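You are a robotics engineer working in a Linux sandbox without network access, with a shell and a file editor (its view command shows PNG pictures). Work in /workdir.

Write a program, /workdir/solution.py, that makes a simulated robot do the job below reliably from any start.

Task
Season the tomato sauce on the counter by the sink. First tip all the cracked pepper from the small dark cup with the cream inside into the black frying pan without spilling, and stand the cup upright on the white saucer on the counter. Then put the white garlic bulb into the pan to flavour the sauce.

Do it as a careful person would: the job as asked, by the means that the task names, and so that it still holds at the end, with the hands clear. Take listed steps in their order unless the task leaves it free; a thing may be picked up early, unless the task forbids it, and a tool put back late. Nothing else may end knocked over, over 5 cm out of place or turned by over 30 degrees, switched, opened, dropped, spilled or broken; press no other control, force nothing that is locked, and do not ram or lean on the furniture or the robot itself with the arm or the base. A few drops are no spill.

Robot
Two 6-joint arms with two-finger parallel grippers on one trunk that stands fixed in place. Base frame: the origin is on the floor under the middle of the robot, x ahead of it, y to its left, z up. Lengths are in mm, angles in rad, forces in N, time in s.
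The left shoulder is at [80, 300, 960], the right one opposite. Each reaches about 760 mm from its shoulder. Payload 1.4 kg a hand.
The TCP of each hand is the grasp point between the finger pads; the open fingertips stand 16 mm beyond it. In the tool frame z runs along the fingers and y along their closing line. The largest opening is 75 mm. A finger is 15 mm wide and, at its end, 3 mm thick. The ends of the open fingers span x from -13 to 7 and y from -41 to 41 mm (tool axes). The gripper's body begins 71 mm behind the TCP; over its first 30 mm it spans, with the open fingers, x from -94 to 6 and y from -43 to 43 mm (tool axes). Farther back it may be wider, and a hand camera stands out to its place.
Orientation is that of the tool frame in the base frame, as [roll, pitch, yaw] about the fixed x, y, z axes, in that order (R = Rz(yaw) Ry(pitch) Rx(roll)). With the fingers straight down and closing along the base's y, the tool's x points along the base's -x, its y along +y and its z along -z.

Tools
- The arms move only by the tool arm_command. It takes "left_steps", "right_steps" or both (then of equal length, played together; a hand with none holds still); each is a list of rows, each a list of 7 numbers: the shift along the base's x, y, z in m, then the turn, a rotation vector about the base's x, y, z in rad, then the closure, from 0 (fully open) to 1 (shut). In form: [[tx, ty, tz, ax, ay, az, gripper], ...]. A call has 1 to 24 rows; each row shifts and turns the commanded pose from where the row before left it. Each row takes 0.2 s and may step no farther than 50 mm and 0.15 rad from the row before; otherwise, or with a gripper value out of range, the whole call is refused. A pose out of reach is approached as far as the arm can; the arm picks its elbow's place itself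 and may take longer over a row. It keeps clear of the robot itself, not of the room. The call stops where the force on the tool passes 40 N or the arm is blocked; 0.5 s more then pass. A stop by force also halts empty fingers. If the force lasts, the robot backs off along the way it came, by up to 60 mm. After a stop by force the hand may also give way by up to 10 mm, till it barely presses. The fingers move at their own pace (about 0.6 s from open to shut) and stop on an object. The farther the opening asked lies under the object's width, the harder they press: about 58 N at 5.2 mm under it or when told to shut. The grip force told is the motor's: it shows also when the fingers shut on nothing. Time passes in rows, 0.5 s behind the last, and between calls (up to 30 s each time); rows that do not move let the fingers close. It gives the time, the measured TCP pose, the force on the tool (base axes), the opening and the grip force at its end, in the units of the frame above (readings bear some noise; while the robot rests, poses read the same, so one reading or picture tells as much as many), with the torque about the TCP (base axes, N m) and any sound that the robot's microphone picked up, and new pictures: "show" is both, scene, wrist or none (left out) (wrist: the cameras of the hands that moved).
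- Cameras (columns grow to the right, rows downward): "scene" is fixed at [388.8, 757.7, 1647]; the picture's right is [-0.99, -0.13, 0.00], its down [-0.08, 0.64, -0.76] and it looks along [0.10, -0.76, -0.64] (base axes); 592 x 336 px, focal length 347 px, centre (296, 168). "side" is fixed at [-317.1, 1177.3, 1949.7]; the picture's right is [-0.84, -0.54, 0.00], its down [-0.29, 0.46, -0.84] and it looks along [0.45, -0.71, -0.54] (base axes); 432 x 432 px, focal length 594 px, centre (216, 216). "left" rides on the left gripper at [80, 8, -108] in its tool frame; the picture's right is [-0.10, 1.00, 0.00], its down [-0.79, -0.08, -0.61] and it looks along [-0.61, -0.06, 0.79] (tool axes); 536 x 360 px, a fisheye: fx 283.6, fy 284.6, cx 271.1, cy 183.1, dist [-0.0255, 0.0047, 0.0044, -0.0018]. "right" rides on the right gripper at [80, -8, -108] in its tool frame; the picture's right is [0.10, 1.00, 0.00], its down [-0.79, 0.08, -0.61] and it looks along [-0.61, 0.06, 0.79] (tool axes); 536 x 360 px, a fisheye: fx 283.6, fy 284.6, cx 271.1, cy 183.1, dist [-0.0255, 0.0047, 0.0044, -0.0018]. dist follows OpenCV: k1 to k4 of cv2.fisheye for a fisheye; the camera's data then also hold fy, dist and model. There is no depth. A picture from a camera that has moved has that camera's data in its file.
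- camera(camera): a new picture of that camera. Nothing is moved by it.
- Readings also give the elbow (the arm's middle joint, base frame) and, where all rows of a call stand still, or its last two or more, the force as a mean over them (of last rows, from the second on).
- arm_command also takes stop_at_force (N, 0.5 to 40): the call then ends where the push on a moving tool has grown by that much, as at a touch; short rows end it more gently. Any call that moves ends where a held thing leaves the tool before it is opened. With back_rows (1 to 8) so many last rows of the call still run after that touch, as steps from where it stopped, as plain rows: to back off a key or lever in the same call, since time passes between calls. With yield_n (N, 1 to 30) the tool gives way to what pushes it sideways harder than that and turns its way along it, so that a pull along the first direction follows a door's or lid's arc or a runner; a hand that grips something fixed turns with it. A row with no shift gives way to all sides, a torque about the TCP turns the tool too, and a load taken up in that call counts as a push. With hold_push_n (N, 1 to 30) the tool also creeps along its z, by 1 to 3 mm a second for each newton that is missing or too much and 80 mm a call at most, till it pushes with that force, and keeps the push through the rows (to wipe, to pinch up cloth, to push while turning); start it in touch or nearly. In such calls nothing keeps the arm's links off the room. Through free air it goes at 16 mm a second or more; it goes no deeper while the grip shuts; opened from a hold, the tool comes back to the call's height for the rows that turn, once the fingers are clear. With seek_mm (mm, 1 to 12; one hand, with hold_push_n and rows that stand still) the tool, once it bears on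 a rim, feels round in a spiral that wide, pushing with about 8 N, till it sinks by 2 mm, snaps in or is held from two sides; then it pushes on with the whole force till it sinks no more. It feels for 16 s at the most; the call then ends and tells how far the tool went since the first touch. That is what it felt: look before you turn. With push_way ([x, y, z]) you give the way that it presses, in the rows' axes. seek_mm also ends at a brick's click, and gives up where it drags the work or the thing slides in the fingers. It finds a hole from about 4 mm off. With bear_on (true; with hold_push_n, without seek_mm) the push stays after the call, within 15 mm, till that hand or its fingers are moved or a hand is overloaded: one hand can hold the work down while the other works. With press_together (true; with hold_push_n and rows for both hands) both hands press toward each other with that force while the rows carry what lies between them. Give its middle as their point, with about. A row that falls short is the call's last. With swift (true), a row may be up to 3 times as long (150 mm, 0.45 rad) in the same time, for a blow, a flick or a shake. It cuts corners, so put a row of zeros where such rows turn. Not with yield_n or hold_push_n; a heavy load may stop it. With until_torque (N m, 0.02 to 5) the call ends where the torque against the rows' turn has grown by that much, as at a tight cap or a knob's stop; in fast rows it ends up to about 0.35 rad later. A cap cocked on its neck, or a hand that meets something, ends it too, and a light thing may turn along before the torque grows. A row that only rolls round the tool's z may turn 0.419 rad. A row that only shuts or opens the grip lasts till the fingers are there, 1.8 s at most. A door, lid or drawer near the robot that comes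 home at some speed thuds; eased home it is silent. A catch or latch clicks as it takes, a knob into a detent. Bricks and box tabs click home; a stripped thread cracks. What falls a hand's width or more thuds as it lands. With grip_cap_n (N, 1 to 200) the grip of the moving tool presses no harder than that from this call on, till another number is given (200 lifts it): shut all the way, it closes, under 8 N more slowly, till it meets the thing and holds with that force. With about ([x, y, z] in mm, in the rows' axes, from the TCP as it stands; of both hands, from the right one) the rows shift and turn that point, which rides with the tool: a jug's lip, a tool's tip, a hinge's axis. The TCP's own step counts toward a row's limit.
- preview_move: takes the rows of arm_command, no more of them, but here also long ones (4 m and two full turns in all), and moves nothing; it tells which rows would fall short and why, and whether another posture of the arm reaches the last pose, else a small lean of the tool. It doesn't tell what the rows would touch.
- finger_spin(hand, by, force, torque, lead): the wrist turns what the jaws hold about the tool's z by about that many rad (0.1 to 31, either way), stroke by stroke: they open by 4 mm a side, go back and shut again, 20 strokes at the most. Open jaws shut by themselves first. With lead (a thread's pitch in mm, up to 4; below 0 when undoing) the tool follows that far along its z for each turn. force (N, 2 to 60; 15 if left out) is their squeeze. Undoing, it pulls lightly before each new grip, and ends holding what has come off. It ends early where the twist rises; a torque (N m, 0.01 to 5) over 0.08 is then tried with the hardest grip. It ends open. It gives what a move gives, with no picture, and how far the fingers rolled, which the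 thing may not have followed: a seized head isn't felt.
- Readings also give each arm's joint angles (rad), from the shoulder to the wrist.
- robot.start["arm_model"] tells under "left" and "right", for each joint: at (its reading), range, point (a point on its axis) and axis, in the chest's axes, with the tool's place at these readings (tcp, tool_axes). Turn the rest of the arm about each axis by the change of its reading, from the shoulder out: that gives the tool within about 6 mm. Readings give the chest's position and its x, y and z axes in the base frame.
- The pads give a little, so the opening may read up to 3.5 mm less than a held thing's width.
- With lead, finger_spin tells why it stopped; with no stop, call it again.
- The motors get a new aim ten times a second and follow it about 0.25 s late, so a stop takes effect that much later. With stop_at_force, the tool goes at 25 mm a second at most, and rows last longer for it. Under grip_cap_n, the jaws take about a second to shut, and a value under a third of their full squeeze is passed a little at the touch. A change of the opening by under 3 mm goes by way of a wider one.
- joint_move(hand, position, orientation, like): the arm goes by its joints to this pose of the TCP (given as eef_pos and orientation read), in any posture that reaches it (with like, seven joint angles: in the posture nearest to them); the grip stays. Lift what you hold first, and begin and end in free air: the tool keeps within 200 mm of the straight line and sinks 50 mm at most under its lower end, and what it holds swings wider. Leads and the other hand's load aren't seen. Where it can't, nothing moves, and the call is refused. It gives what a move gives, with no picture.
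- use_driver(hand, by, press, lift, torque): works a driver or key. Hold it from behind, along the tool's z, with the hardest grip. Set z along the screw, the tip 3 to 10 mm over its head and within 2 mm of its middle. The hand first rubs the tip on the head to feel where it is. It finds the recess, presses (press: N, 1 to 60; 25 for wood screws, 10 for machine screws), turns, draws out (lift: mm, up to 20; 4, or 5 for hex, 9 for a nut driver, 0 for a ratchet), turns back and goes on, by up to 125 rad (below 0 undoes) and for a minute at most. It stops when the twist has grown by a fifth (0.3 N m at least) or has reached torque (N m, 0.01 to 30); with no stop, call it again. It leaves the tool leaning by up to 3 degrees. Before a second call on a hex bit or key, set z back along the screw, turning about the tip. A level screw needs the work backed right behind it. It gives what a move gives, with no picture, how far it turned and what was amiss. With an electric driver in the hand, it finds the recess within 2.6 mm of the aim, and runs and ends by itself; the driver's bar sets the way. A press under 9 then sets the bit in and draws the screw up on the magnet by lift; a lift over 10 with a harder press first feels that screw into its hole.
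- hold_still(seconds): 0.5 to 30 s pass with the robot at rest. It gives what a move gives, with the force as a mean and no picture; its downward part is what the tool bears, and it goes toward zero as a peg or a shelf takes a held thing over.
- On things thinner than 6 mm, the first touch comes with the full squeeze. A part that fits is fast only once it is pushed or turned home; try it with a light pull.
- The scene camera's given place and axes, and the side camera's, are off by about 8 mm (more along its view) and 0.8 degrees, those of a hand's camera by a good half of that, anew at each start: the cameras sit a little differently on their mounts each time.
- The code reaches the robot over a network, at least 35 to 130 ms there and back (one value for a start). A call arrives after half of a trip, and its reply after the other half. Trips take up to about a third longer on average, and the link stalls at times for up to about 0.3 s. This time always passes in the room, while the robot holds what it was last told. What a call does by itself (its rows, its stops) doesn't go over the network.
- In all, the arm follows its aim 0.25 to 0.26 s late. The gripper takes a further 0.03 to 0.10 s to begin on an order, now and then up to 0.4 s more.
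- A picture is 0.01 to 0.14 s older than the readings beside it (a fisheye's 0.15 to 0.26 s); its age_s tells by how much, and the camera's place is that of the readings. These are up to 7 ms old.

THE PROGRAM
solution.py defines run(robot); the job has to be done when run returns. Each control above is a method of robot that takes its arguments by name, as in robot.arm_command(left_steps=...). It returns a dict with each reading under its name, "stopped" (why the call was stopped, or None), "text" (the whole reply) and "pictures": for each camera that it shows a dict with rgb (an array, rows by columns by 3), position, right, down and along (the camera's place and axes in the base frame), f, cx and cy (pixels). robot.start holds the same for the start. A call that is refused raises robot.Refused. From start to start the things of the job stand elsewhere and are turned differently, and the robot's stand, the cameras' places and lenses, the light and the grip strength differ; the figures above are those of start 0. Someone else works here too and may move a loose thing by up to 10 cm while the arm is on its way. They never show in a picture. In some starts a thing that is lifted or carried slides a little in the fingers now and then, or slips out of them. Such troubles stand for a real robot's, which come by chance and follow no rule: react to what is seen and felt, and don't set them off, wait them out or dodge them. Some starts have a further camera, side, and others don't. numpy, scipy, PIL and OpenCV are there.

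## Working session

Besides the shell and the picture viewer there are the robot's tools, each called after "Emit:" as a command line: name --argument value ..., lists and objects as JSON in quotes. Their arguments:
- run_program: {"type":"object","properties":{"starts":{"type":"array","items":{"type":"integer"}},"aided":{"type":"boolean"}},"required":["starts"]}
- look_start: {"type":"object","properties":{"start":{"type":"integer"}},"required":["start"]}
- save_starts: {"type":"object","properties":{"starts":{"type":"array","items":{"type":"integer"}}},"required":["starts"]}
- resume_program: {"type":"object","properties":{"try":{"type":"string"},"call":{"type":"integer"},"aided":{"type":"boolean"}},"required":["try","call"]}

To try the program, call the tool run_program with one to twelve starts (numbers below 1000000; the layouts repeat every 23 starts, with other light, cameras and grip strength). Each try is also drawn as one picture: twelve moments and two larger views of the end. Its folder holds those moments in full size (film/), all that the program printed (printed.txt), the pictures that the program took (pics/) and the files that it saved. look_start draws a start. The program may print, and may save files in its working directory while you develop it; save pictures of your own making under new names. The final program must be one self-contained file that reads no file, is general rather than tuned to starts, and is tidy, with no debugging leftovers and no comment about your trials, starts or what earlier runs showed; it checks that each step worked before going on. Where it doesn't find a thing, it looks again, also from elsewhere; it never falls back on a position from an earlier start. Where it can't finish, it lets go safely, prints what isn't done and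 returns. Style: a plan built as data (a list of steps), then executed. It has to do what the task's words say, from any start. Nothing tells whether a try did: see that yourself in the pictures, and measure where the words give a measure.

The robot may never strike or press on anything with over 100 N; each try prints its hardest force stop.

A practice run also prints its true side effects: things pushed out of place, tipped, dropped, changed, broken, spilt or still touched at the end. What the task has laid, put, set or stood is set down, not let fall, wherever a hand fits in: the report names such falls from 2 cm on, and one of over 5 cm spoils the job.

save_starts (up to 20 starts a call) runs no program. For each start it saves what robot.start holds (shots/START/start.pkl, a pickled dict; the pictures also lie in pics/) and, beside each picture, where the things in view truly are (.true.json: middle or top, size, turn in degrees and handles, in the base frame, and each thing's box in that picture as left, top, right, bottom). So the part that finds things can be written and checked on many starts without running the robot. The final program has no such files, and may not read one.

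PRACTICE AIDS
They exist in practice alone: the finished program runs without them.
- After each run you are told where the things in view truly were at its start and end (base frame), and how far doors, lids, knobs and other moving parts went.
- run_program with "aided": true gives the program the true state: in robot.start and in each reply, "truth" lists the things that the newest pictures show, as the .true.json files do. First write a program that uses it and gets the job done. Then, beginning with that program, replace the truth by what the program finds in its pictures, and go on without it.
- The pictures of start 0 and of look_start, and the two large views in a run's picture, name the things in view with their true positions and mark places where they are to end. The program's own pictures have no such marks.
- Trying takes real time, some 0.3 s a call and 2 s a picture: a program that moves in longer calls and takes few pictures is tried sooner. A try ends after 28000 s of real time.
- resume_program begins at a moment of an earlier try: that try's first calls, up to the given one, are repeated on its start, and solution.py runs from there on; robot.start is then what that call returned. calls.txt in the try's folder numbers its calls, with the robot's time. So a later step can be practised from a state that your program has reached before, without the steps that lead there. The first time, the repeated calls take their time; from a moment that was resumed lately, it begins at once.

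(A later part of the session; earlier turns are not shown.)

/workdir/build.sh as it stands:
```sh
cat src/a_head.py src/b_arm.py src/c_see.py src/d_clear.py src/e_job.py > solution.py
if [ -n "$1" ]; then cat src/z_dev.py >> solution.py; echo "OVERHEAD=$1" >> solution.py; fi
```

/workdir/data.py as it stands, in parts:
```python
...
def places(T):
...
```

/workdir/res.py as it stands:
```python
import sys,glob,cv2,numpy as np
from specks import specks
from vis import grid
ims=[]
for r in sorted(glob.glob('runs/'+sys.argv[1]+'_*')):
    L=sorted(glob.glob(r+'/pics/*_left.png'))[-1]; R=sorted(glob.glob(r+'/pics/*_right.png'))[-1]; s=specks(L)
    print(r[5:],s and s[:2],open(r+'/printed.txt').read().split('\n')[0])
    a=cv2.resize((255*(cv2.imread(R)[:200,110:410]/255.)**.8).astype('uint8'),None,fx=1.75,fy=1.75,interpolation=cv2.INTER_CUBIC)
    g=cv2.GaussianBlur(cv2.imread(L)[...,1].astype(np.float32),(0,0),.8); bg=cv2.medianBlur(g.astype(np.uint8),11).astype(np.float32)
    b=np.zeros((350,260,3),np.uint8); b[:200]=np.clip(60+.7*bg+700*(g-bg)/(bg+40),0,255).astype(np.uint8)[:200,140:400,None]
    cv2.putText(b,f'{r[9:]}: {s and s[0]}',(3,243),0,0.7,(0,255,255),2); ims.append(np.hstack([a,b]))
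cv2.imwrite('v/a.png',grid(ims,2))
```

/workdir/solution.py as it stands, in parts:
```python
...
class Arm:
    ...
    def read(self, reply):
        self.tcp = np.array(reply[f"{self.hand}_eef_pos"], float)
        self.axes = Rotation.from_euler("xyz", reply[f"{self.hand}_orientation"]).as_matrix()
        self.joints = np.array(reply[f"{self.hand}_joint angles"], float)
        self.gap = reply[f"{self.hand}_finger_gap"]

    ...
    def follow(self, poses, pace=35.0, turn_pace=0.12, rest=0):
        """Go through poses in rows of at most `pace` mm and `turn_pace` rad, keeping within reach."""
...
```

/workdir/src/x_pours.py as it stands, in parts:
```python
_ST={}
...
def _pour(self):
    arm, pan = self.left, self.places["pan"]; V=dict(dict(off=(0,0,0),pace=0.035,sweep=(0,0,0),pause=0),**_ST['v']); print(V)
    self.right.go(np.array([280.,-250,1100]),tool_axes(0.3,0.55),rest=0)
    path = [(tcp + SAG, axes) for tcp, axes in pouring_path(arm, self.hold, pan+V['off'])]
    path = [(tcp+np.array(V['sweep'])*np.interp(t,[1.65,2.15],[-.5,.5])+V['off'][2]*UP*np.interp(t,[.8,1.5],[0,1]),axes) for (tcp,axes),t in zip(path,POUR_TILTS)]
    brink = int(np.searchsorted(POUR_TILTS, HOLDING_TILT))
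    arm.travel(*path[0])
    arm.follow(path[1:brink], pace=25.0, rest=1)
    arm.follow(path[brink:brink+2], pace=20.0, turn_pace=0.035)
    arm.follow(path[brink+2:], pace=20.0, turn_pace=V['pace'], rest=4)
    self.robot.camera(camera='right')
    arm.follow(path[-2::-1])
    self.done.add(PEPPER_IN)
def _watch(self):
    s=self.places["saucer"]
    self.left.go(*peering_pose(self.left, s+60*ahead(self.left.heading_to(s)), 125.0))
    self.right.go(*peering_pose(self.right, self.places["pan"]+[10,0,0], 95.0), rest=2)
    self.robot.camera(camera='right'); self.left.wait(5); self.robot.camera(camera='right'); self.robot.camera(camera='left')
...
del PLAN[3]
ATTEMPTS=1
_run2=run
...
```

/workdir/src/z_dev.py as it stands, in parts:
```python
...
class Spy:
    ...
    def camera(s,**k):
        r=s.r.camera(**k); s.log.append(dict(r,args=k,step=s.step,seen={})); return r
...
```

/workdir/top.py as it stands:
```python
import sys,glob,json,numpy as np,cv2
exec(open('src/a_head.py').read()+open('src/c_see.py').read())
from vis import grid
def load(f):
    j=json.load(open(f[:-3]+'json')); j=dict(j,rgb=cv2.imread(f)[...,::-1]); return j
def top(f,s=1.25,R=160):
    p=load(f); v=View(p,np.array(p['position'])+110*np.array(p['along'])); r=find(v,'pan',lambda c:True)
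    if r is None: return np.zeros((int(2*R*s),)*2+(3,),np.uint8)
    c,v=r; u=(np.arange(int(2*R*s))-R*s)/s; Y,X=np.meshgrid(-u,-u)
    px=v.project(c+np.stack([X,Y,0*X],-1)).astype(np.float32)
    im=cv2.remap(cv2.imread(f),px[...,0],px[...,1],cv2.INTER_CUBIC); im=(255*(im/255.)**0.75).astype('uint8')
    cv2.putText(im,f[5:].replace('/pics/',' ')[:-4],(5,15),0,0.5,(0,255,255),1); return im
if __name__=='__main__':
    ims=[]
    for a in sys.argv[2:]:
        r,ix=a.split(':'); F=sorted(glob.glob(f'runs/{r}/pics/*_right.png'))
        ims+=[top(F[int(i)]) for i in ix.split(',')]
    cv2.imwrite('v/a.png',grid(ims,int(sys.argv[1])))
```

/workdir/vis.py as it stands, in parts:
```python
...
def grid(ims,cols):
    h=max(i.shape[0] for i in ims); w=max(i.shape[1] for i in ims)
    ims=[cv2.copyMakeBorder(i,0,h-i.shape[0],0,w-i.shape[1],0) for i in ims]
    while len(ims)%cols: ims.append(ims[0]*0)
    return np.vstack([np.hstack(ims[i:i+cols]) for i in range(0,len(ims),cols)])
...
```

View /workdir/v/a.png

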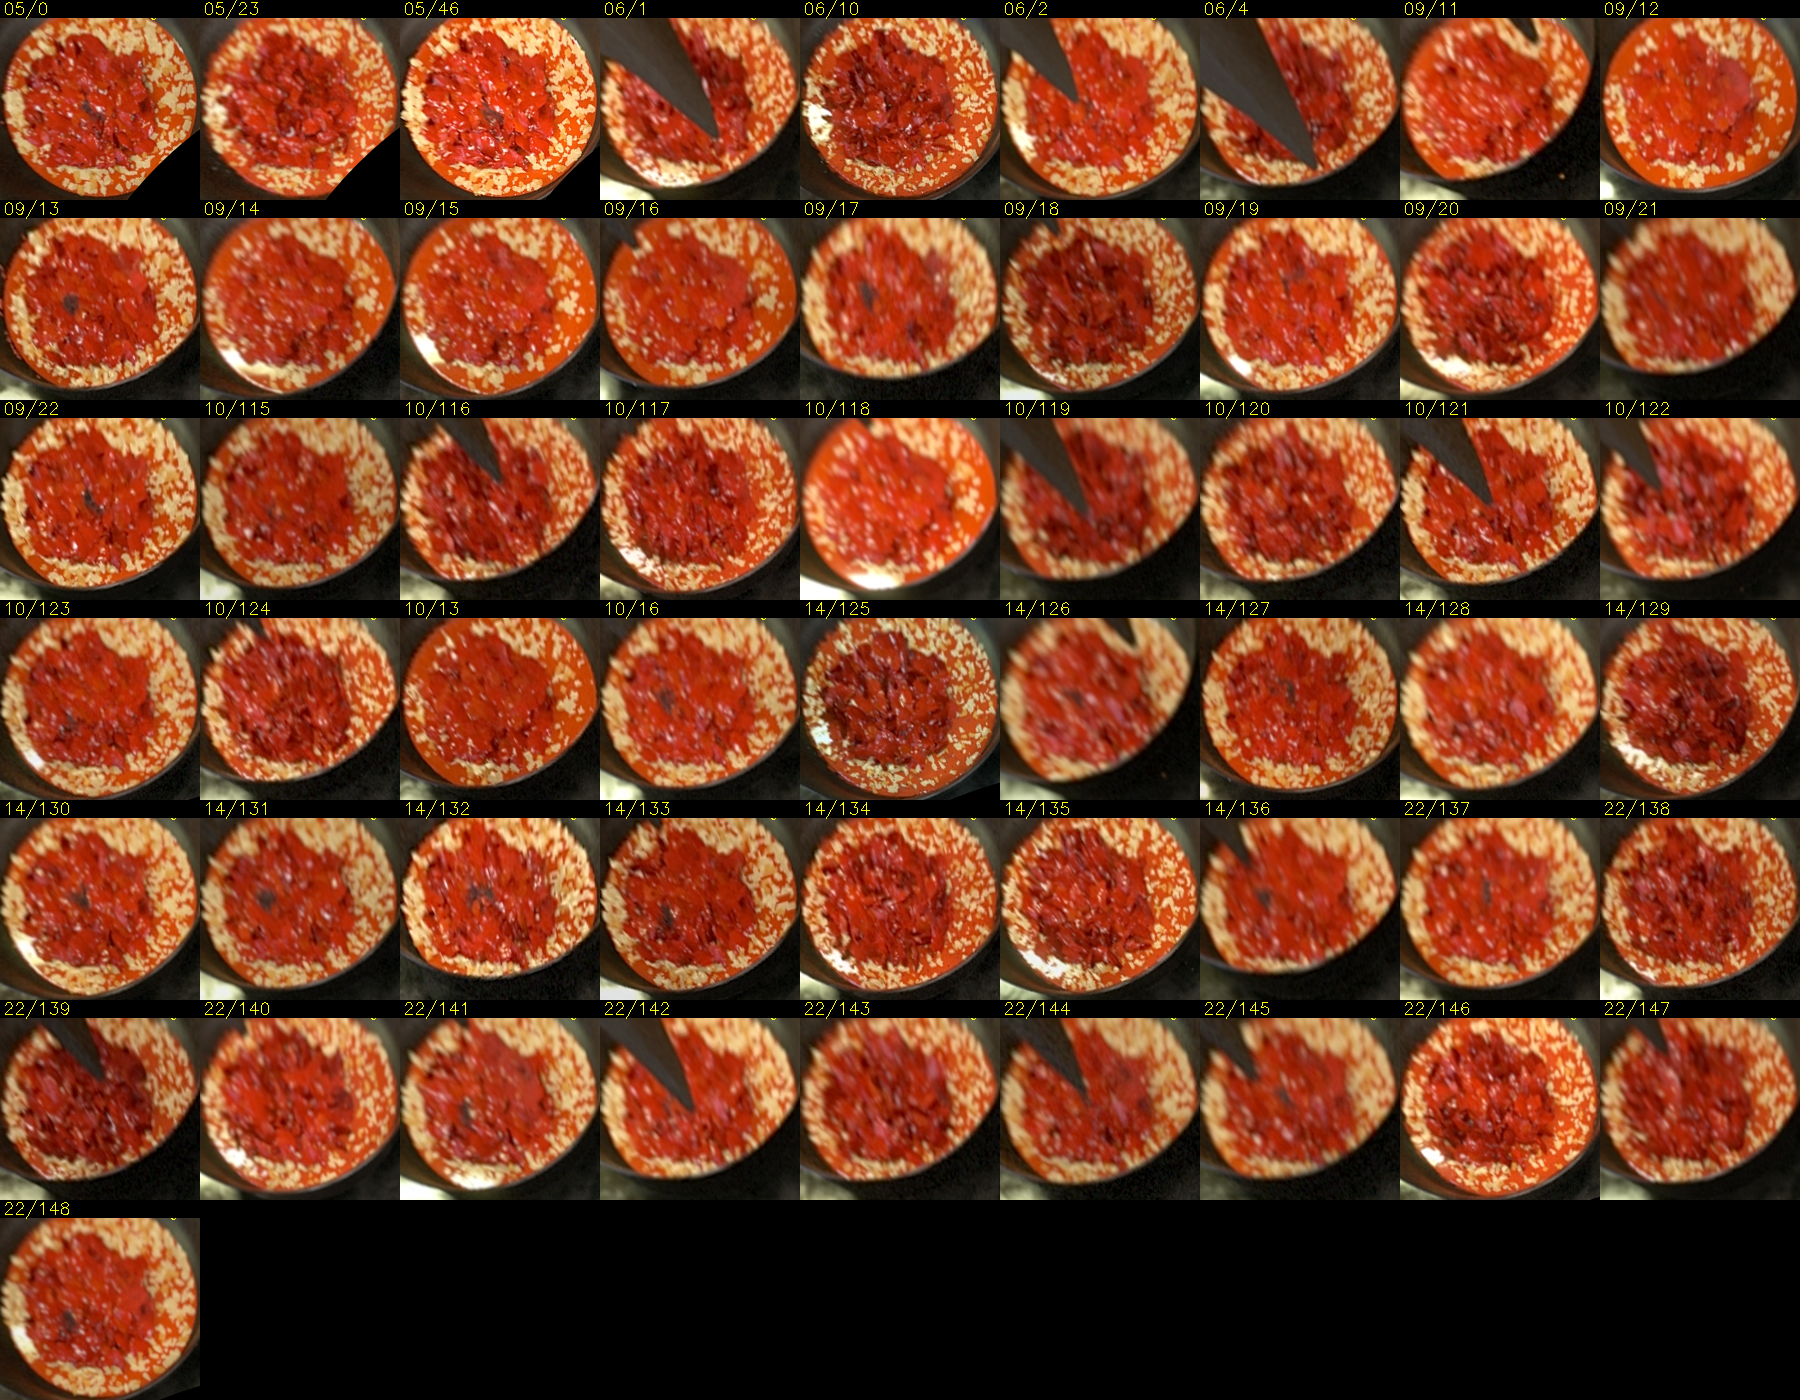

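```bash
cd /workdir && cat > fac.py <<'EOF'
import sys,glob,pickle,os,numpy as np
from scipy.spatial.transform import Rotation as Rot
np.set_printoptions(precision=0,suppress=True)
calm='005_0 005_46 009_13 009_17 009_21 009_22 010_115 010_121 010_123 010_16 010_13 009_16 024_120'.split()
ch='005_23 006_1 006_10 006_4 009_18 009_20 009_15 009_11 010_116 010_117 010_118 010_119 010_120 010_122 010_124 023_146 024_146 024_125 024_129 024_134 024_140'.split()
for n in calm+['']+ch:
    if not n: print(); continue
    log=pickle.load(open('runs/'+n.replace('_','_start')+'/log.pkl','rb')); last={}; S=[]; ax=None
    for l in log:
        last=dict(last,**l); T={t['name']:t for t in l.get('truth',[])}
        R=Rot.from_euler('xyz',last['left_orientation']).as_matrix(); p=np.array(last['left_eef_pos'])
        if last['left_finger_gap']<20 and 'pepper cup' in T:
            if ax is None: ax=R.T@[0,0,1]
            S.append((np.arccos(min(1,(R@ax)[2])),last['time_s'],last['left_grip_force'],last['left_finger_gap'],R.T@(np.array(T['pepper cup']['centre'])-p),T['pepper cup'].get('tilt'),(p+R@[87,0,-117])[2]-22-932,last['left_ft_force']))
        elif last['left_finger_gap']>20: ax=None
    i=int(np.argmax([s[0] for s in S])); s=S[i]
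    print(n,'t',s[1],'F',s[2],'gap',s[3],'c0',S[0][4],'c',s[4],'tilt',round(s[0]*57.3),s[5],'camz',round(min(x[6] for x in S if x[0]>.5)),np.array(s[7]))
EOF
python fac.py
```

```text
005_0 t 41.6 F 58.3 gap 5.2 c0 [ 12. -35.  12.] c [  8. -14.  22.] tilt 121 131 camz 21 [-2.  0. -1.]
005_46 t 41.8 F 58.2 gap 6.7 c0 [  9. -32.   9.] c [  2. -15.  14.] tilt 122 128 camz 23 [-2.  1. -0.]
009_13 t 42.4 F 51.9 gap 8.5 c0 [ 11. -31.  -3.] c [  1. -21.   4.] tilt 118 120 camz 27 [ 3. -2. -2.]
009_17 t 43.0 F 57.3 gap 7.8 c0 [ 30. -23.  12.] c [ 16. -63.   9.] tilt 117 112 camz 24 [ 4. -2. -2.]
009_21 t 36.2 F 50.9 gap 9.1 c0 [ 22. -29.   6.] c [  8. -52.   6.] tilt 119 113 camz 26 [ 6. -2. -3.]
009_22 t 33.5 F 58.0 gap 8.3 c0 [ 24. -33.  12.] c [ 13. -46.  13.] tilt 119 117 camz 28 [ 2. -1. -3.]
010_115 t 37.2 F 58.7 gap 5.8 c0 [  9. -31.   0.] c [ -7. -18.  16.] tilt 117 116 camz 31 [ 2. -3. -3.]
010_121 t 38.4 F 53.7 gap 8.6 c0 [  7. -31.  -2.] c [  3. -14.   5.] tilt 119 122 camz 33 [ 3. -2. -1.]
010_123 t 34.9 F 58.2 gap 6.1 c0 [ 10. -33.   8.] c [  1. -28.  12.] tilt 116 116 camz 36 [ 1. -0.  0.]
010_16 t 34.5 F 51.3 gap 7.0 c0 [ 21. -30.  20.] c [ 15. -65.  16.] tilt 116 111 camz 34 [ 1. -0.  1.]
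010_13 t 53.0 F 51.8 gap 10.6 c0 [ 10. -32.  -4.] c [  1. -19.   1.] tilt 119 120 camz 33 [ 1. -2. -2.]
009_16 t 37.0 F 51.5 gap 6.7 c0 [ 24. -28.  23.] c [ 16. -66.  17.] tilt 117 112 camz 34 [ 0.  0. -0.]
024_120 t 40.0 F 59.8 gap 7.2 c0 [ 15. -31.  15.] c [  9. -49.  13.] tilt 116 113 camz 27 [ 4. -3. -1.]

005_23 t 40.9 F 57.8 gap 5.6 c0 [ 12. -34.  11.] c [  6. -14.  20.] tilt 121 130 camz 22 [-3.  2.  0.]
006_1 t 30.8 F 56.1 gap 5.8 c0 [ 13. -36.  12.] c [ 8. -2. 17.] tilt 120 128 camz 40 [ 2. -0. -1.]
006_10 t 27.3 F 52.0 gap 4.9 c0 [ 11. -35.   9.] c [ 7.  1. 17.] tilt 120 126 camz 45 [-0.  1.  0.]
006_4 t 31.8 F 59.8 gap 11.8 c0 [ 11. -28.   3.] c [  6. -38.   1.] tilt 119 115 camz 41 [ 6. -4. -4.]
009_18 t 33.5 F 60.4 gap 5.8 c0 [ 10. -34.   7.] c [  0. -24.  14.] tilt 117 116 camz 34 [ 2. -1. -0.]
009_20 t 35.3 F 51.5 gap 6.0 c0 [ 18. -31.  22.] c [ 13. -50.  22.] tilt 121 117 camz 40 [ 1. -0. -2.]
009_15 t 36.8 F 55.9 gap 6.4 c0 [ 20. -30.  22.] c [ 16. -48.  20.] tilt 118 117 camz 30 [ 1. -1. -1.]
009_11 t 37.6 F 54.0 gap 4.5 c0 [ 17. -29.  15.] c [ 17. -56.  32.] tilt 118 115 camz 29 [ 2. -1. -2.]
010_116 t 37.8 F 55.7 gap 5.7 c0 [ 11. -34.   1.] c [-2. -4. 17.] tilt 118 122 camz 28 [ 1. -2. -0.]
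010_117 t 36.8 F 57.7 gap 6.3 c0 [  5. -31.   2.] c [ -3. -30.   2.] tilt 118 115 camz 36 [ 0. -1. -0.]
010_118 t 71.6 F 50.5 gap 4.8 c0 [  7. -34.   4.] c [  4. -19.  31.] tilt 118 121 camz 29 [ 1. -0. -2.]
010_119 t 55.6 F 60.0 gap 8.4 c0 [ 19. -30.   9.] c [ 14. -38.   8.] tilt 118 117 camz 28 [ 2. -2. -2.]
010_120 t 37.1 F 59.9 gap 8.2 c0 [ 12. -32.  10.] c [  5. -46.   8.] tilt 119 115 camz 31 [-1. -0. -0.]
010_122 t 37.8 F 51.7 gap 8.4 c0 [ 14. -36.  12.] c [ 11. -35.  12.] tilt 118 118 camz 31 [ 1. -1. -2.]
010_124 t 36.2 F 56.3 gap 7.3 c0 [ 19. -32.  18.] c [ 12. -57.  18.] tilt 117 114 camz 35 [ 1. -1. -0.]
023_146 t 41.4 F 58.1 gap 5.7 c0 [  9. -33.   6.] c [ -3. -28.  12.] tilt 117 113 camz 28 [ 0. -1.  0.]
024_146 t 36.6 F 58.0 gap 6.1 c0 [  6. -34.   7.] c [ -3. -30.   9.] tilt 117 114 camz 30 [ 0. -1. -1.]
024_125 t 38.0 F 51.8 gap 8.3 c0 [  5. -32.  -8.] c [-5. -0.  6.] tilt 118 125 camz 28 [ 2. -3. -2.]
024_129 t 52.5 F 52.6 gap 5.9 c0 [ 13. -31.  13.] c [  9. -36.  21.] tilt 120 117 camz 44 [ 0.  0. -4.]
024_134 t 40.0 F 59.9 gap 7.2 c0 [ 22. -23.  19.] c [ 23. -56.  14.] tilt 119 117 camz 32 [-4.  3. -0.]
024_140 t 52.0 F 58.1 gap 5.8 c0 [  8. -32.   3.] c [  0. -30.  10.] tilt 120 116 camz 40 [-0.  1. -0.]
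```

```bash
cd /workdir && cat > seq.py <<'EOF'
from top import *
from multiprocessing import Pool
def one(a):
    r,i=a; f=sorted(glob.glob(f'runs/{r}/pics/*_right.png'))[i]
    im=top(f,s=0.8,R=125).copy(); im[:18]=0; cv2.putText(im,r[1:].replace('_start','/')+' '+f[-13:-10],(3,14),0,0.55,(0,255,255),1); return im
if __name__=='__main__':
    cv2.setNumThreads(1)
    A=[(a.split(':')[0].replace('_','_start'),int(i)) for a in sys.argv[2:] for i in a.split(':')[1].split(',')]
    cv2.imwrite('v/a.png',grid(Pool().map(one,A),int(sys.argv[1])))
EOF
python seq.py 6 022_137:3 022_141:3 022_142:3 022_144:3 022_145:3 022_148:3 022_138:3 022_139:3 022_140:3 022_143:3 022_146:3 022_147:3 023_146:2,3,4,5,6,7 021_2326:1,-6,-4,-3,-2,-1 022_148:4,-3,-2,-1 018_1012:-2,-1
```

```text
(no output)
```

View /workdir/v/a.png

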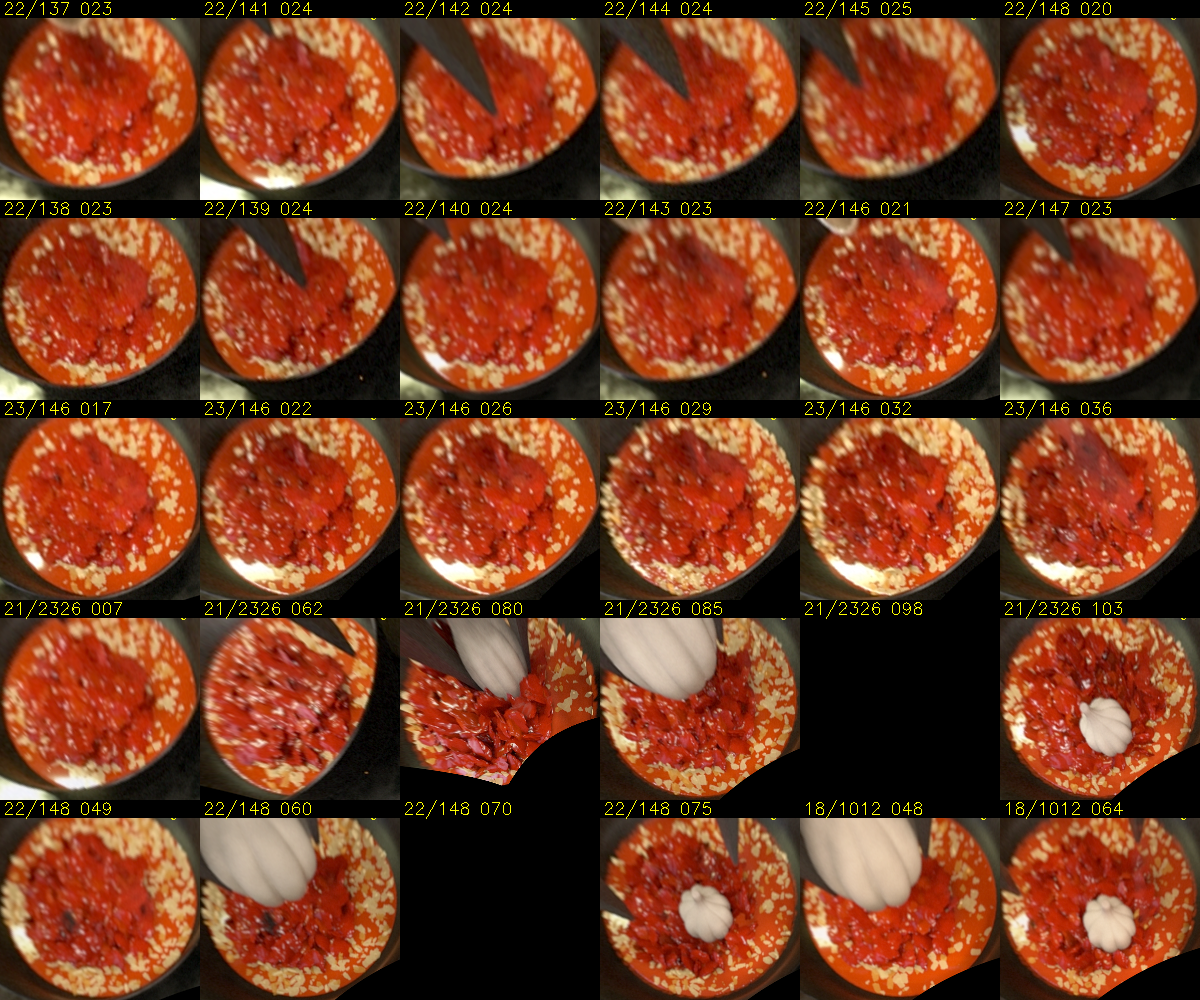

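```bash
cd /workdir && python - <<'EOF'
s=open('src/x_pours.py').read()
s=s.replace('''    arm.follow(path[brink:brink+2], pace=20.0, turn_pace=0.035)
    arm.follow(path[brink+2:], pace=20.0, turn_pace=V['pace'], rest=4)
''','''    if V['pause']:
        for p in path[brink:]+path[-1:]*2:
            arm.follow([p], pace=20.0, turn_pace=0.035); self.robot.camera(camera='left')
    else:
        arm.follow(path[brink:], pace=30.0, turn_pace=V['pace'], rest=4)
''').replace("print(V)","print(_ST['v'])").replace('''self.places["pan"]+[10,0,0], 95.0''','''self.places["pan"]+[-15,0,0], 100.0''').replace("s+60*ahead","s+35*ahead").replace("125.0))","145.0))")
open('src/x_pours.py','w').write(s)
EOF
sh build.sh 0; cat src/x_pours.py >> solution.py; cat >> solution.py <<'EOF'
_F=dict(pace=0.14,off=(0,-30,0))
_VAR={8:_F,10:_F,14:_F,2:_F,19:_F,3:dict(pause=1),22:dict(pause=1)}
EOF
```

```text
(no output)
```

Emit:
run_program --starts '[146,125,129,140,134,141,137]' --aided true

```text
start 146: the program ran to its end; ended at 45 s after 26 calls; force stops 0; side effects: pepper cup is still touched; picture: runs/025_start146/film.png
truly, at the start (base frame, mm): pepper cup middle [594.0, 190.0, 895.0], turned 127.0 degrees; frying pan middle [590.0, -162.0, 928.0], turned -35.0 degrees; saucer middle [410.0, 178.0, 882.0], turned -90.0 degrees; garlic bulb middle [470.0, -302.0, 896.0], turned -90.0 degrees; dishwasher start button middle [312.0, -280.0, 751.0], slid to -0.0 (shut 0.0, open 2.0)
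truly, at the end (base frame, mm): pepper cup middle [397.0, 138.0, 1009.0], turned 128.0 degrees; frying pan middle [590.0, -162.0, 928.0], turned -35.0 degrees; saucer middle [410.0, 178.0, 882.0], turned -90.0 degrees; garlic bulb middle [470.0, -302.0, 896.0], turned -90.0 degrees; sponge middle [650.0, 330.0, 886.0]; dish soap pump middle [840.0, 138.0, 1045.0], slid to -0.0 (shut 0.0, open 13.0)
truly, parts that move: dishwasher start button slides from 0 (shut) to 2 (open) mm: -0 at the start, -0 to -0 on the way, -0 at the end; dishwasher power button slides from 0 (shut) to 2 (open) mm: -0 at the start, -0 to -0 on the way, -0 at the end; dishwasher program dial turns from 0 (shut) to 240 (open) degrees: 0 at the start, 0 to 0 on the way, 0 at the end; dish soap pump slides from 0 (shut) to 13 (open) mm: -0 at the start, -0 to -0 on the way, -0 at the end
{'pace': 0.14, 'off': (0, -30, 0)}

start 125: the program ran to its end; ended at 47 s after 26 calls; force stops 0; side effects: pepper cup is still touched; picture: runs/025_start125/film.png
truly, at the start (base frame, mm): pepper cup middle [538.0, 214.0, 895.0], turned -87.0 degrees; frying pan middle [554.0, -170.0, 928.0], turned -35.0 degrees; saucer middle [374.0, 170.0, 882.0], turned -90.0 degrees; garlic bulb middle [434.0, -310.0, 896.0], turned -90.0 degrees; sponge middle [650.0, 280.0, 886.0]; dishwasher program dial middle [303.0, -50.0, 757.0], turned to 0.0 degrees (shut 0.0, open 240.0)
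truly, at the end (base frame, mm): pepper cup middle [366.0, 137.0, 1011.0], turned -103.0 degrees; frying pan middle [554.0, -170.0, 928.0], turned -35.0 degrees; saucer middle [374.0, 170.0, 882.0], turned -90.0 degrees; garlic bulb middle [434.0, -310.0, 896.0], turned -90.0 degrees; sponge middle [650.0, 280.0, 886.0]; dish soap pump middle [804.0, 130.0, 1045.0], slid to -0.0 (shut 0.0, open 13.0); dish soap bottle middle [814.0, 130.0, 941.0], turned -90.0 degrees
truly, parts that move: dishwasher program dial turns from 0 (shut) to 240 (open) degrees: 0 at the start, 0 to 0 on the way, 0 at the end; dish soap pump slides from 0 (shut) to 13 (open) mm: -0 at the start, -0 to -0 on the way, -0 at the end; dishwasher start button slides from 0 (shut) to 2 (open) mm: -0 at the start, -0 to -0 on the way, -0 at the end; dishwasher power button slides from 0 (shut) to 2 (open) mm: -0 at the start, -0 to -0 on the way, -0 at the end
{'pace': 0.14, 'off': (0, -30, 0)}

start 129: the program ran to its end; ended at 48 s after 28 calls; force stops 0; side effects: pepper cup is still touched; picture: runs/025_start129/film.png
truly, at the start (base frame, mm): pepper cup middle [592.0, 295.0, 895.0], turned 6.0 degrees; frying pan middle [596.0, -70.0, 928.0], turned -35.0 degrees; saucer middle [416.0, 270.0, 882.0], turned -90.0 degrees; garlic bulb middle [476.0, -210.0, 896.0], turned -90.0 degrees; dishwasher start button middle [362.0, -230.0, 751.0], slid to -0.0 (shut 0.0, open 2.0); dishwasher power button middle [362.0, 110.0, 751.0], slid to -0.0 (shut 0.0, open 2.0); dishwasher program dial middle [353.0, 50.0, 757.0], turned to 0.0 degrees (shut 0.0, open 240.0); lower oven mode dial middle [334.0, -529.0, 989.0], turned to 0.0 degrees (shut 0.0, open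 270.0); sponge middle [700.0, 380.0, 886.0]
truly, at the end (base frame, mm): pepper cup middle [409.0, 240.0, 1009.0], turned 5.0 degrees; frying pan middle [596.0, -70.0, 928.0], turned -35.0 degrees; saucer middle [416.0, 270.0, 882.0], turned -90.0 degrees; garlic bulb middle [476.0, -210.0, 896.0], turned -90.0 degrees; dishwasher program dial middle [353.0, 50.0, 757.0], turned to 0.0 degrees (shut 0.0, open 240.0); sponge middle [700.0, 380.0, 886.0]; dish soap pump middle [846.0, 230.0, 1045.0], slid to -0.0 (shut 0.0, open 13.0)
truly, parts that move: dishwasher start button slides from 0 (shut) to 2 (open) mm: -0 at the start, -0 to -0 on the way, -0 at the end; dishwasher power button slides from 0 (shut) to 2 (open) mm: -0 at the start, -0 to -0 on the way, -0 at the end; dishwasher program dial turns from 0 (shut) to 240 (open) degrees: 0 at the start, 0 to 0 on the way, 0 at the end; lower oven mode dial turns from 0 (shut) to 270 (open) degrees: 0 at the start, 0 to 0 on the way, 0 at the end; dish soap pump slides from 0 (shut) to 13 (open) mm: -0 at the start, -0 to -0 on the way, -0 at the end
{'pace': 0.14, 'off': (0, -30, 0)}

start 140: the program ran to its end; ended at 49 s after 28 calls; force stops 0; side effects: pepper cup is still touched; picture: runs/025_start140/film.png
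truly, at the start (base frame, mm): pepper cup middle [597.0, 177.0, 895.0], turned 101.0 degrees; frying pan middle [627.0, -170.0, 928.0], turned -35.0 degrees; saucer middle [447.0, 170.0, 882.0], turned -90.0 degrees; garlic bulb middle [507.0, -310.0, 896.0], turned -90.0 degrees; dishwasher start button middle [412.0, -330.0, 751.0], slid to -0.0 (shut 0.0, open 2.0); dishwasher program dial middle [403.0, -50.0, 757.0], turned to 0.0 degrees (shut 0.0, open 240.0); dishwasher power button middle [412.0, 10.0, 751.0], slid to -0.0 (shut 0.0, open 2.0); lower oven mode dial middle [384.0, -629.0, 989.0], turned to 0.0 degrees (shut 0.0, open 270.0); sponge middle [750.0, 280.0, 886.0]
truly, at the end (base frame, mm): pepper cup middle [429.0, 134.0, 1012.0], turned 103.0 degrees; frying pan middle [627.0, -170.0, 928.0], turned -35.0 degrees; saucer middle [447.0, 170.0, 882.0], turned -90.0 degrees; garlic bulb middle [507.0, -310.0, 896.0], turned -90.0 degrees; dishwasher program dial middle [403.0, -50.0, 757.0], turned to 0.0 degrees (shut 0.0, open 240.0); sponge middle [750.0, 280.0, 886.0]; dish soap pump middle [877.0, 130.0, 1045.0], slid to -0.0 (shut 0.0, open 13.0)
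truly, parts that move: dishwasher start button slides from 0 (shut) to 2 (open) mm: -0 at the start, -0 to -0 on the way, -0 at the end; dishwasher program dial turns from 0 (shut) to 240 (open) degrees: 0 at the start, 0 to 0 on the way, 0 at the end; dishwasher power button slides from 0 (shut) to 2 (open) mm: -0 at the start, -0 to -0 on the way, -0 at the end; lower oven mode dial turns from 0 (shut) to 270 (open) degrees: 0 at the start, 0 to 0 on the way, 0 at the end; dish soap pump slides from 0 (shut) to 13 (open) mm: -0 at the start, -0 to -0 on the way, -0 at the end
{'pace': 0.14, 'off': (0, -30, 0)}

start 134: the program ran to its end; ended at 48 s after 28 calls; force stops 0; side effects: pepper cup is still touched; picture: runs/025_start134/film.png
truly, at the start (base frame, mm): pepper cup middle [634.0, 178.0, 895.0], turned 165.0 degrees; frying pan middle [630.0, -170.0, 928.0], turned -35.0 degrees; saucer middle [450.0, 170.0, 882.0], turned -90.0 degrees; garlic bulb middle [510.0, -310.0, 896.0], turned -90.0 degrees; dishwasher start button middle [412.0, -330.0, 751.0], slid to -0.0 (shut 0.0, open 2.0); dishwasher program dial middle [403.0, -50.0, 757.0], turned to 0.0 degrees (shut 0.0, open 240.0); dishwasher power button middle [412.0, 10.0, 751.0], slid to -0.0 (shut 0.0, open 2.0); sponge middle [750.0, 280.0, 886.0]
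truly, at the end (base frame, mm): pepper cup middle [438.0, 152.0, 1000.0], turned 167.0 degrees; frying pan middle [630.0, -170.0, 928.0], turned -35.0 degrees; saucer middle [450.0, 170.0, 882.0], turned -90.0 degrees; garlic bulb middle [510.0, -310.0, 896.0], turned -90.0 degrees; dishwasher program dial middle [403.0, -50.0, 757.0], turned to 0.0 degrees (shut 0.0, open 240.0); sponge middle [750.0, 280.0, 886.0]; dish soap pump middle [880.0, 130.0, 1045.0], slid to -0.0 (shut 0.0, open 13.0)
truly, parts that move: dishwasher start button slides from 0 (shut) to 2 (open) mm: -0 at the start, -0 to -0 on the way, -0 at the end; dishwasher program dial turns from 0 (shut) to 240 (open) degrees: 0 at the start, 0 to 0 on the way, 0 at the end; dishwasher power button slides from 0 (shut) to 2 (open) mm: -0 at the start, -0 to -0 on the way, -0 at the end; dish soap pump slides from 0 (shut) to 13 (open) mm: -0 at the start, -0 to -0 on the way, -0 at the end
{'pace': 0.14, 'off': (0, -30, 0)}

start 141: the program ran to its end; ended at 57 s after 43 calls; force stops 0; side effects: pepper cup is still touched; picture: runs/025_start141/film.png
truly, at the start (base frame, mm): pepper cup middle [610.0, 175.0, 895.0], turned -90.0 degrees; frying pan middle [640.0, -115.0, 928.0], turned -35.0 degrees; saucer middle [460.0, 225.0, 882.0], turned -90.0 degrees; garlic bulb middle [525.0, -264.0, 896.0], turned -90.0 degrees; dishwasher start button middle [362.0, -330.0, 751.0], slid to -0.0 (shut 0.0, open 2.0); dishwasher program dial middle [353.0, -50.0, 757.0], turned to 0.0 degrees (shut 0.0, open 240.0); dishwasher power button middle [362.0, 10.0, 751.0], slid to -0.0 (shut 0.0, open 2.0); sponge middle [700.0, 280.0, 886.0]
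truly, at the end (base frame, mm): pepper cup middle [446.0, 191.0, 1004.0], turned -93.0 degrees; frying pan middle [640.0, -115.0, 928.0], turned -35.0 degrees; saucer middle [460.0, 225.0, 882.0], turned -90.0 degrees; garlic bulb middle [525.0, -264.0, 896.0], turned -90.0 degrees; dishwasher program dial middle [353.0, -50.0, 757.0], turned to 0.0 degrees (shut 0.0, open 240.0); sponge middle [700.0, 280.0, 886.0]; dish soap pump middle [890.0, 185.0, 1045.0], slid to -0.0 (shut 0.0, open 13.0)
truly, parts that move: dishwasher start button slides from 0 (shut) to 2 (open) mm: -0 at the start, -0 to -0 on the way, -0 at the end; dishwasher program dial turns from 0 (shut) to 240 (open) degrees: 0 at the start, 0 to 0 on the way, 0 at the end; dishwasher power button slides from 0 (shut) to 2 (open) mm: -0 at the start, -0 to -0 on the way, -0 at the end; dish soap pump slides from 0 (shut) to 13 (open) mm: -0 at the start, -0 to -0 on the way, -0 at the end
{'pause': 1}

start 137: the program ran to its end; ended at 38 s after 25 calls; force stops 0; side effects: none; picture: runs/025_start137/film.png
truly, at the start (base frame, mm): pepper cup middle [732.0, 183.0, 895.0], turned 172.0 degrees; frying pan middle [659.0, -170.0, 928.0], turned -35.0 degrees; saucer middle [470.0, 237.0, 882.0], turned 79.0 degrees; garlic bulb middle [539.0, -310.0, 896.0], turned -90.0 degrees; dishwasher start button middle [312.0, -330.0, 751.0], slid to -0.0 (shut 0.0, open 2.0); lower oven mode dial middle [284.0, -629.0, 989.0], turned to 0.0 degrees (shut 0.0, open 270.0); dishwasher program dial middle [303.0, -50.0, 757.0], turned to 0.0 degrees (shut 0.0, open 240.0)
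truly, at the end (base frame, mm): pepper cup middle [747.0, 177.0, 895.0], turned -165.0 degrees; frying pan middle [659.0, -170.0, 928.0], turned -35.0 degrees; saucer middle [470.0, 237.0, 882.0], turned 79.0 degrees; garlic bulb middle [539.0, -310.0, 896.0], turned -90.0 degrees; sponge middle [650.0, 280.0, 886.0]; dishwasher program dial middle [303.0, -50.0, 757.0], turned to 0.0 degrees (shut 0.0, open 240.0); lower oven mode dial middle [284.0, -629.0, 989.0], turned to 0.0 degrees (shut 0.0, open 270.0)
truly, parts that move: dishwasher start button slides from 0 (shut) to 2 (open) mm: -0 at the start, -0 to -0 on the way, -0 at the end; lower oven mode dial turns from 0 (shut) to 270 (open) degrees: 0 at the start, 0 to 0 on the way, 0 at the end; dishwasher program dial turns from 0 (shut) to 240 (open) degrees: 0 at the start, 0 to 0 on the way, 0 at the end; dishwasher power button slides from 0 (shut) to 2 (open) mm: -0 at the start, -0 to -0 on the way, -0 at the end; dish soap pump slides from 0 (shut) to 13 (open) mm: -0 at the start, -0 to -0 on the way, -0 at the end; tap lever turns from 0 (shut) to 40 (open) degrees: 0 at the start, 0 to 0 on the way, 0 at the end
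Could not pick up the cup: the cup slid down to the fingertips.
```

```bash
cd /workdir && sh build.sh; sed -i "s/^    L=sorted/    if 'Could not' in open(r+'\/printed.txt').read().strip().split('\\\\n')[-1]: continue\n    L=sorted/" res.py; python res.py 025; python lips.py 25 | cut -c1-48
```

```text
025_start125 (3, 16918) {'pace': 0.14, 'off': (0, -30, 0)}
025_start129 (1, 20620) {'pace': 0.14, 'off': (0, -30, 0)}
025_start134 (2, 17117) {'pace': 0.14, 'off': (0, -30, 0)}
025_start140 (2, 19530) {'pace': 0.14, 'off': (0, -30, 0)}
025_start141 (0, 17373) {'pause': 1}
025_start146 (2, 19900) {'pace': 0.14, 'off': (0, -30, 0)}
0 025_start141 [-19.  11. 124.] 2.06 True [-20. 
1 025_start129 [-10. -19. 111.] 2.05 True [-18. 
2 025_start134 [ 14. -33. 101.] 2.08 True [  1. 
2 025_start140 [-19. -12. 124.] 2.09 True [-23. 
2 025_start146 [-15.  -2. 120.] 2.05 True [-20. 
3 025_start125 [-30. -11. 139.] 2.07 True [-21. 
```

View /workdir/v/a.png

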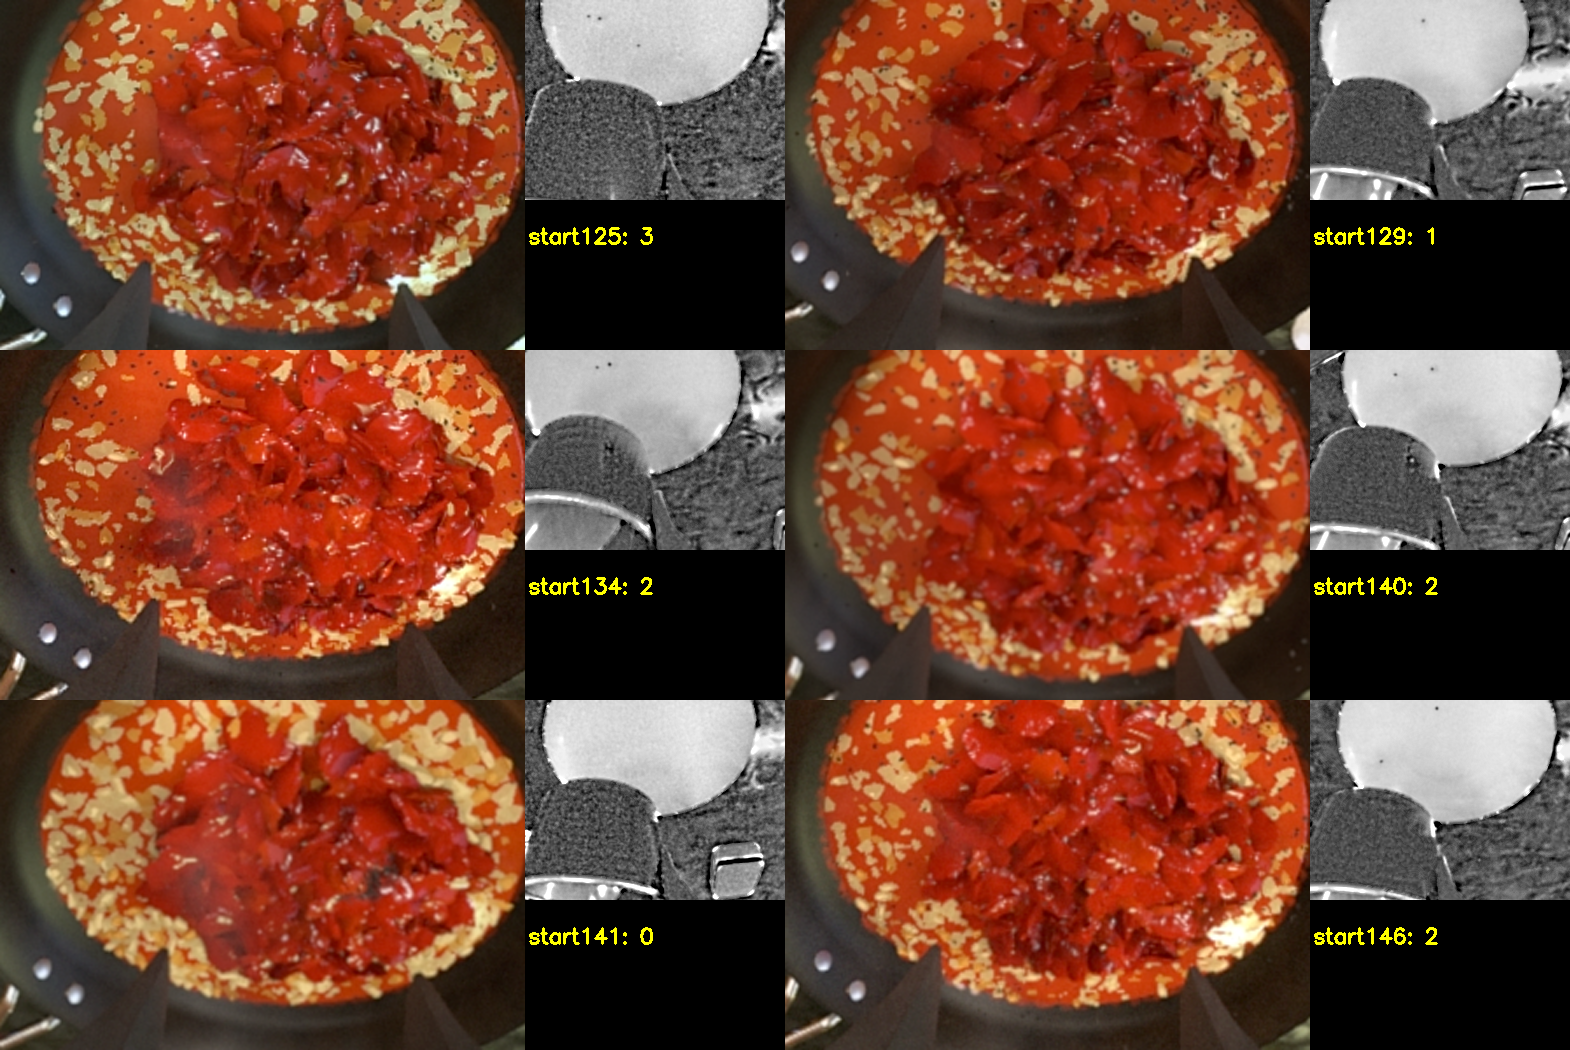

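```bash
cd /workdir && python - <<'EOF'
s=open('src/x_pours.py').read()
s=s.replace("ATTEMPTS=1","ATTEMPTS=3")
open('src/x_pours.py','w').write(s)
EOF
sh build.sh 0; cat src/x_pours.py >> solution.py; cat >> solution.py <<'EOF'
_F=dict(off=(0,-135,0))
_VAR={8:_F,10:_F,19:dict(off=(-25,-112,0)),14:dict(off=(0,0,-25)),2:dict(off=(0,0,-25)),3:dict(off=(0,0,50)),5:dict()}
EOF
```

```text
(no output)
```

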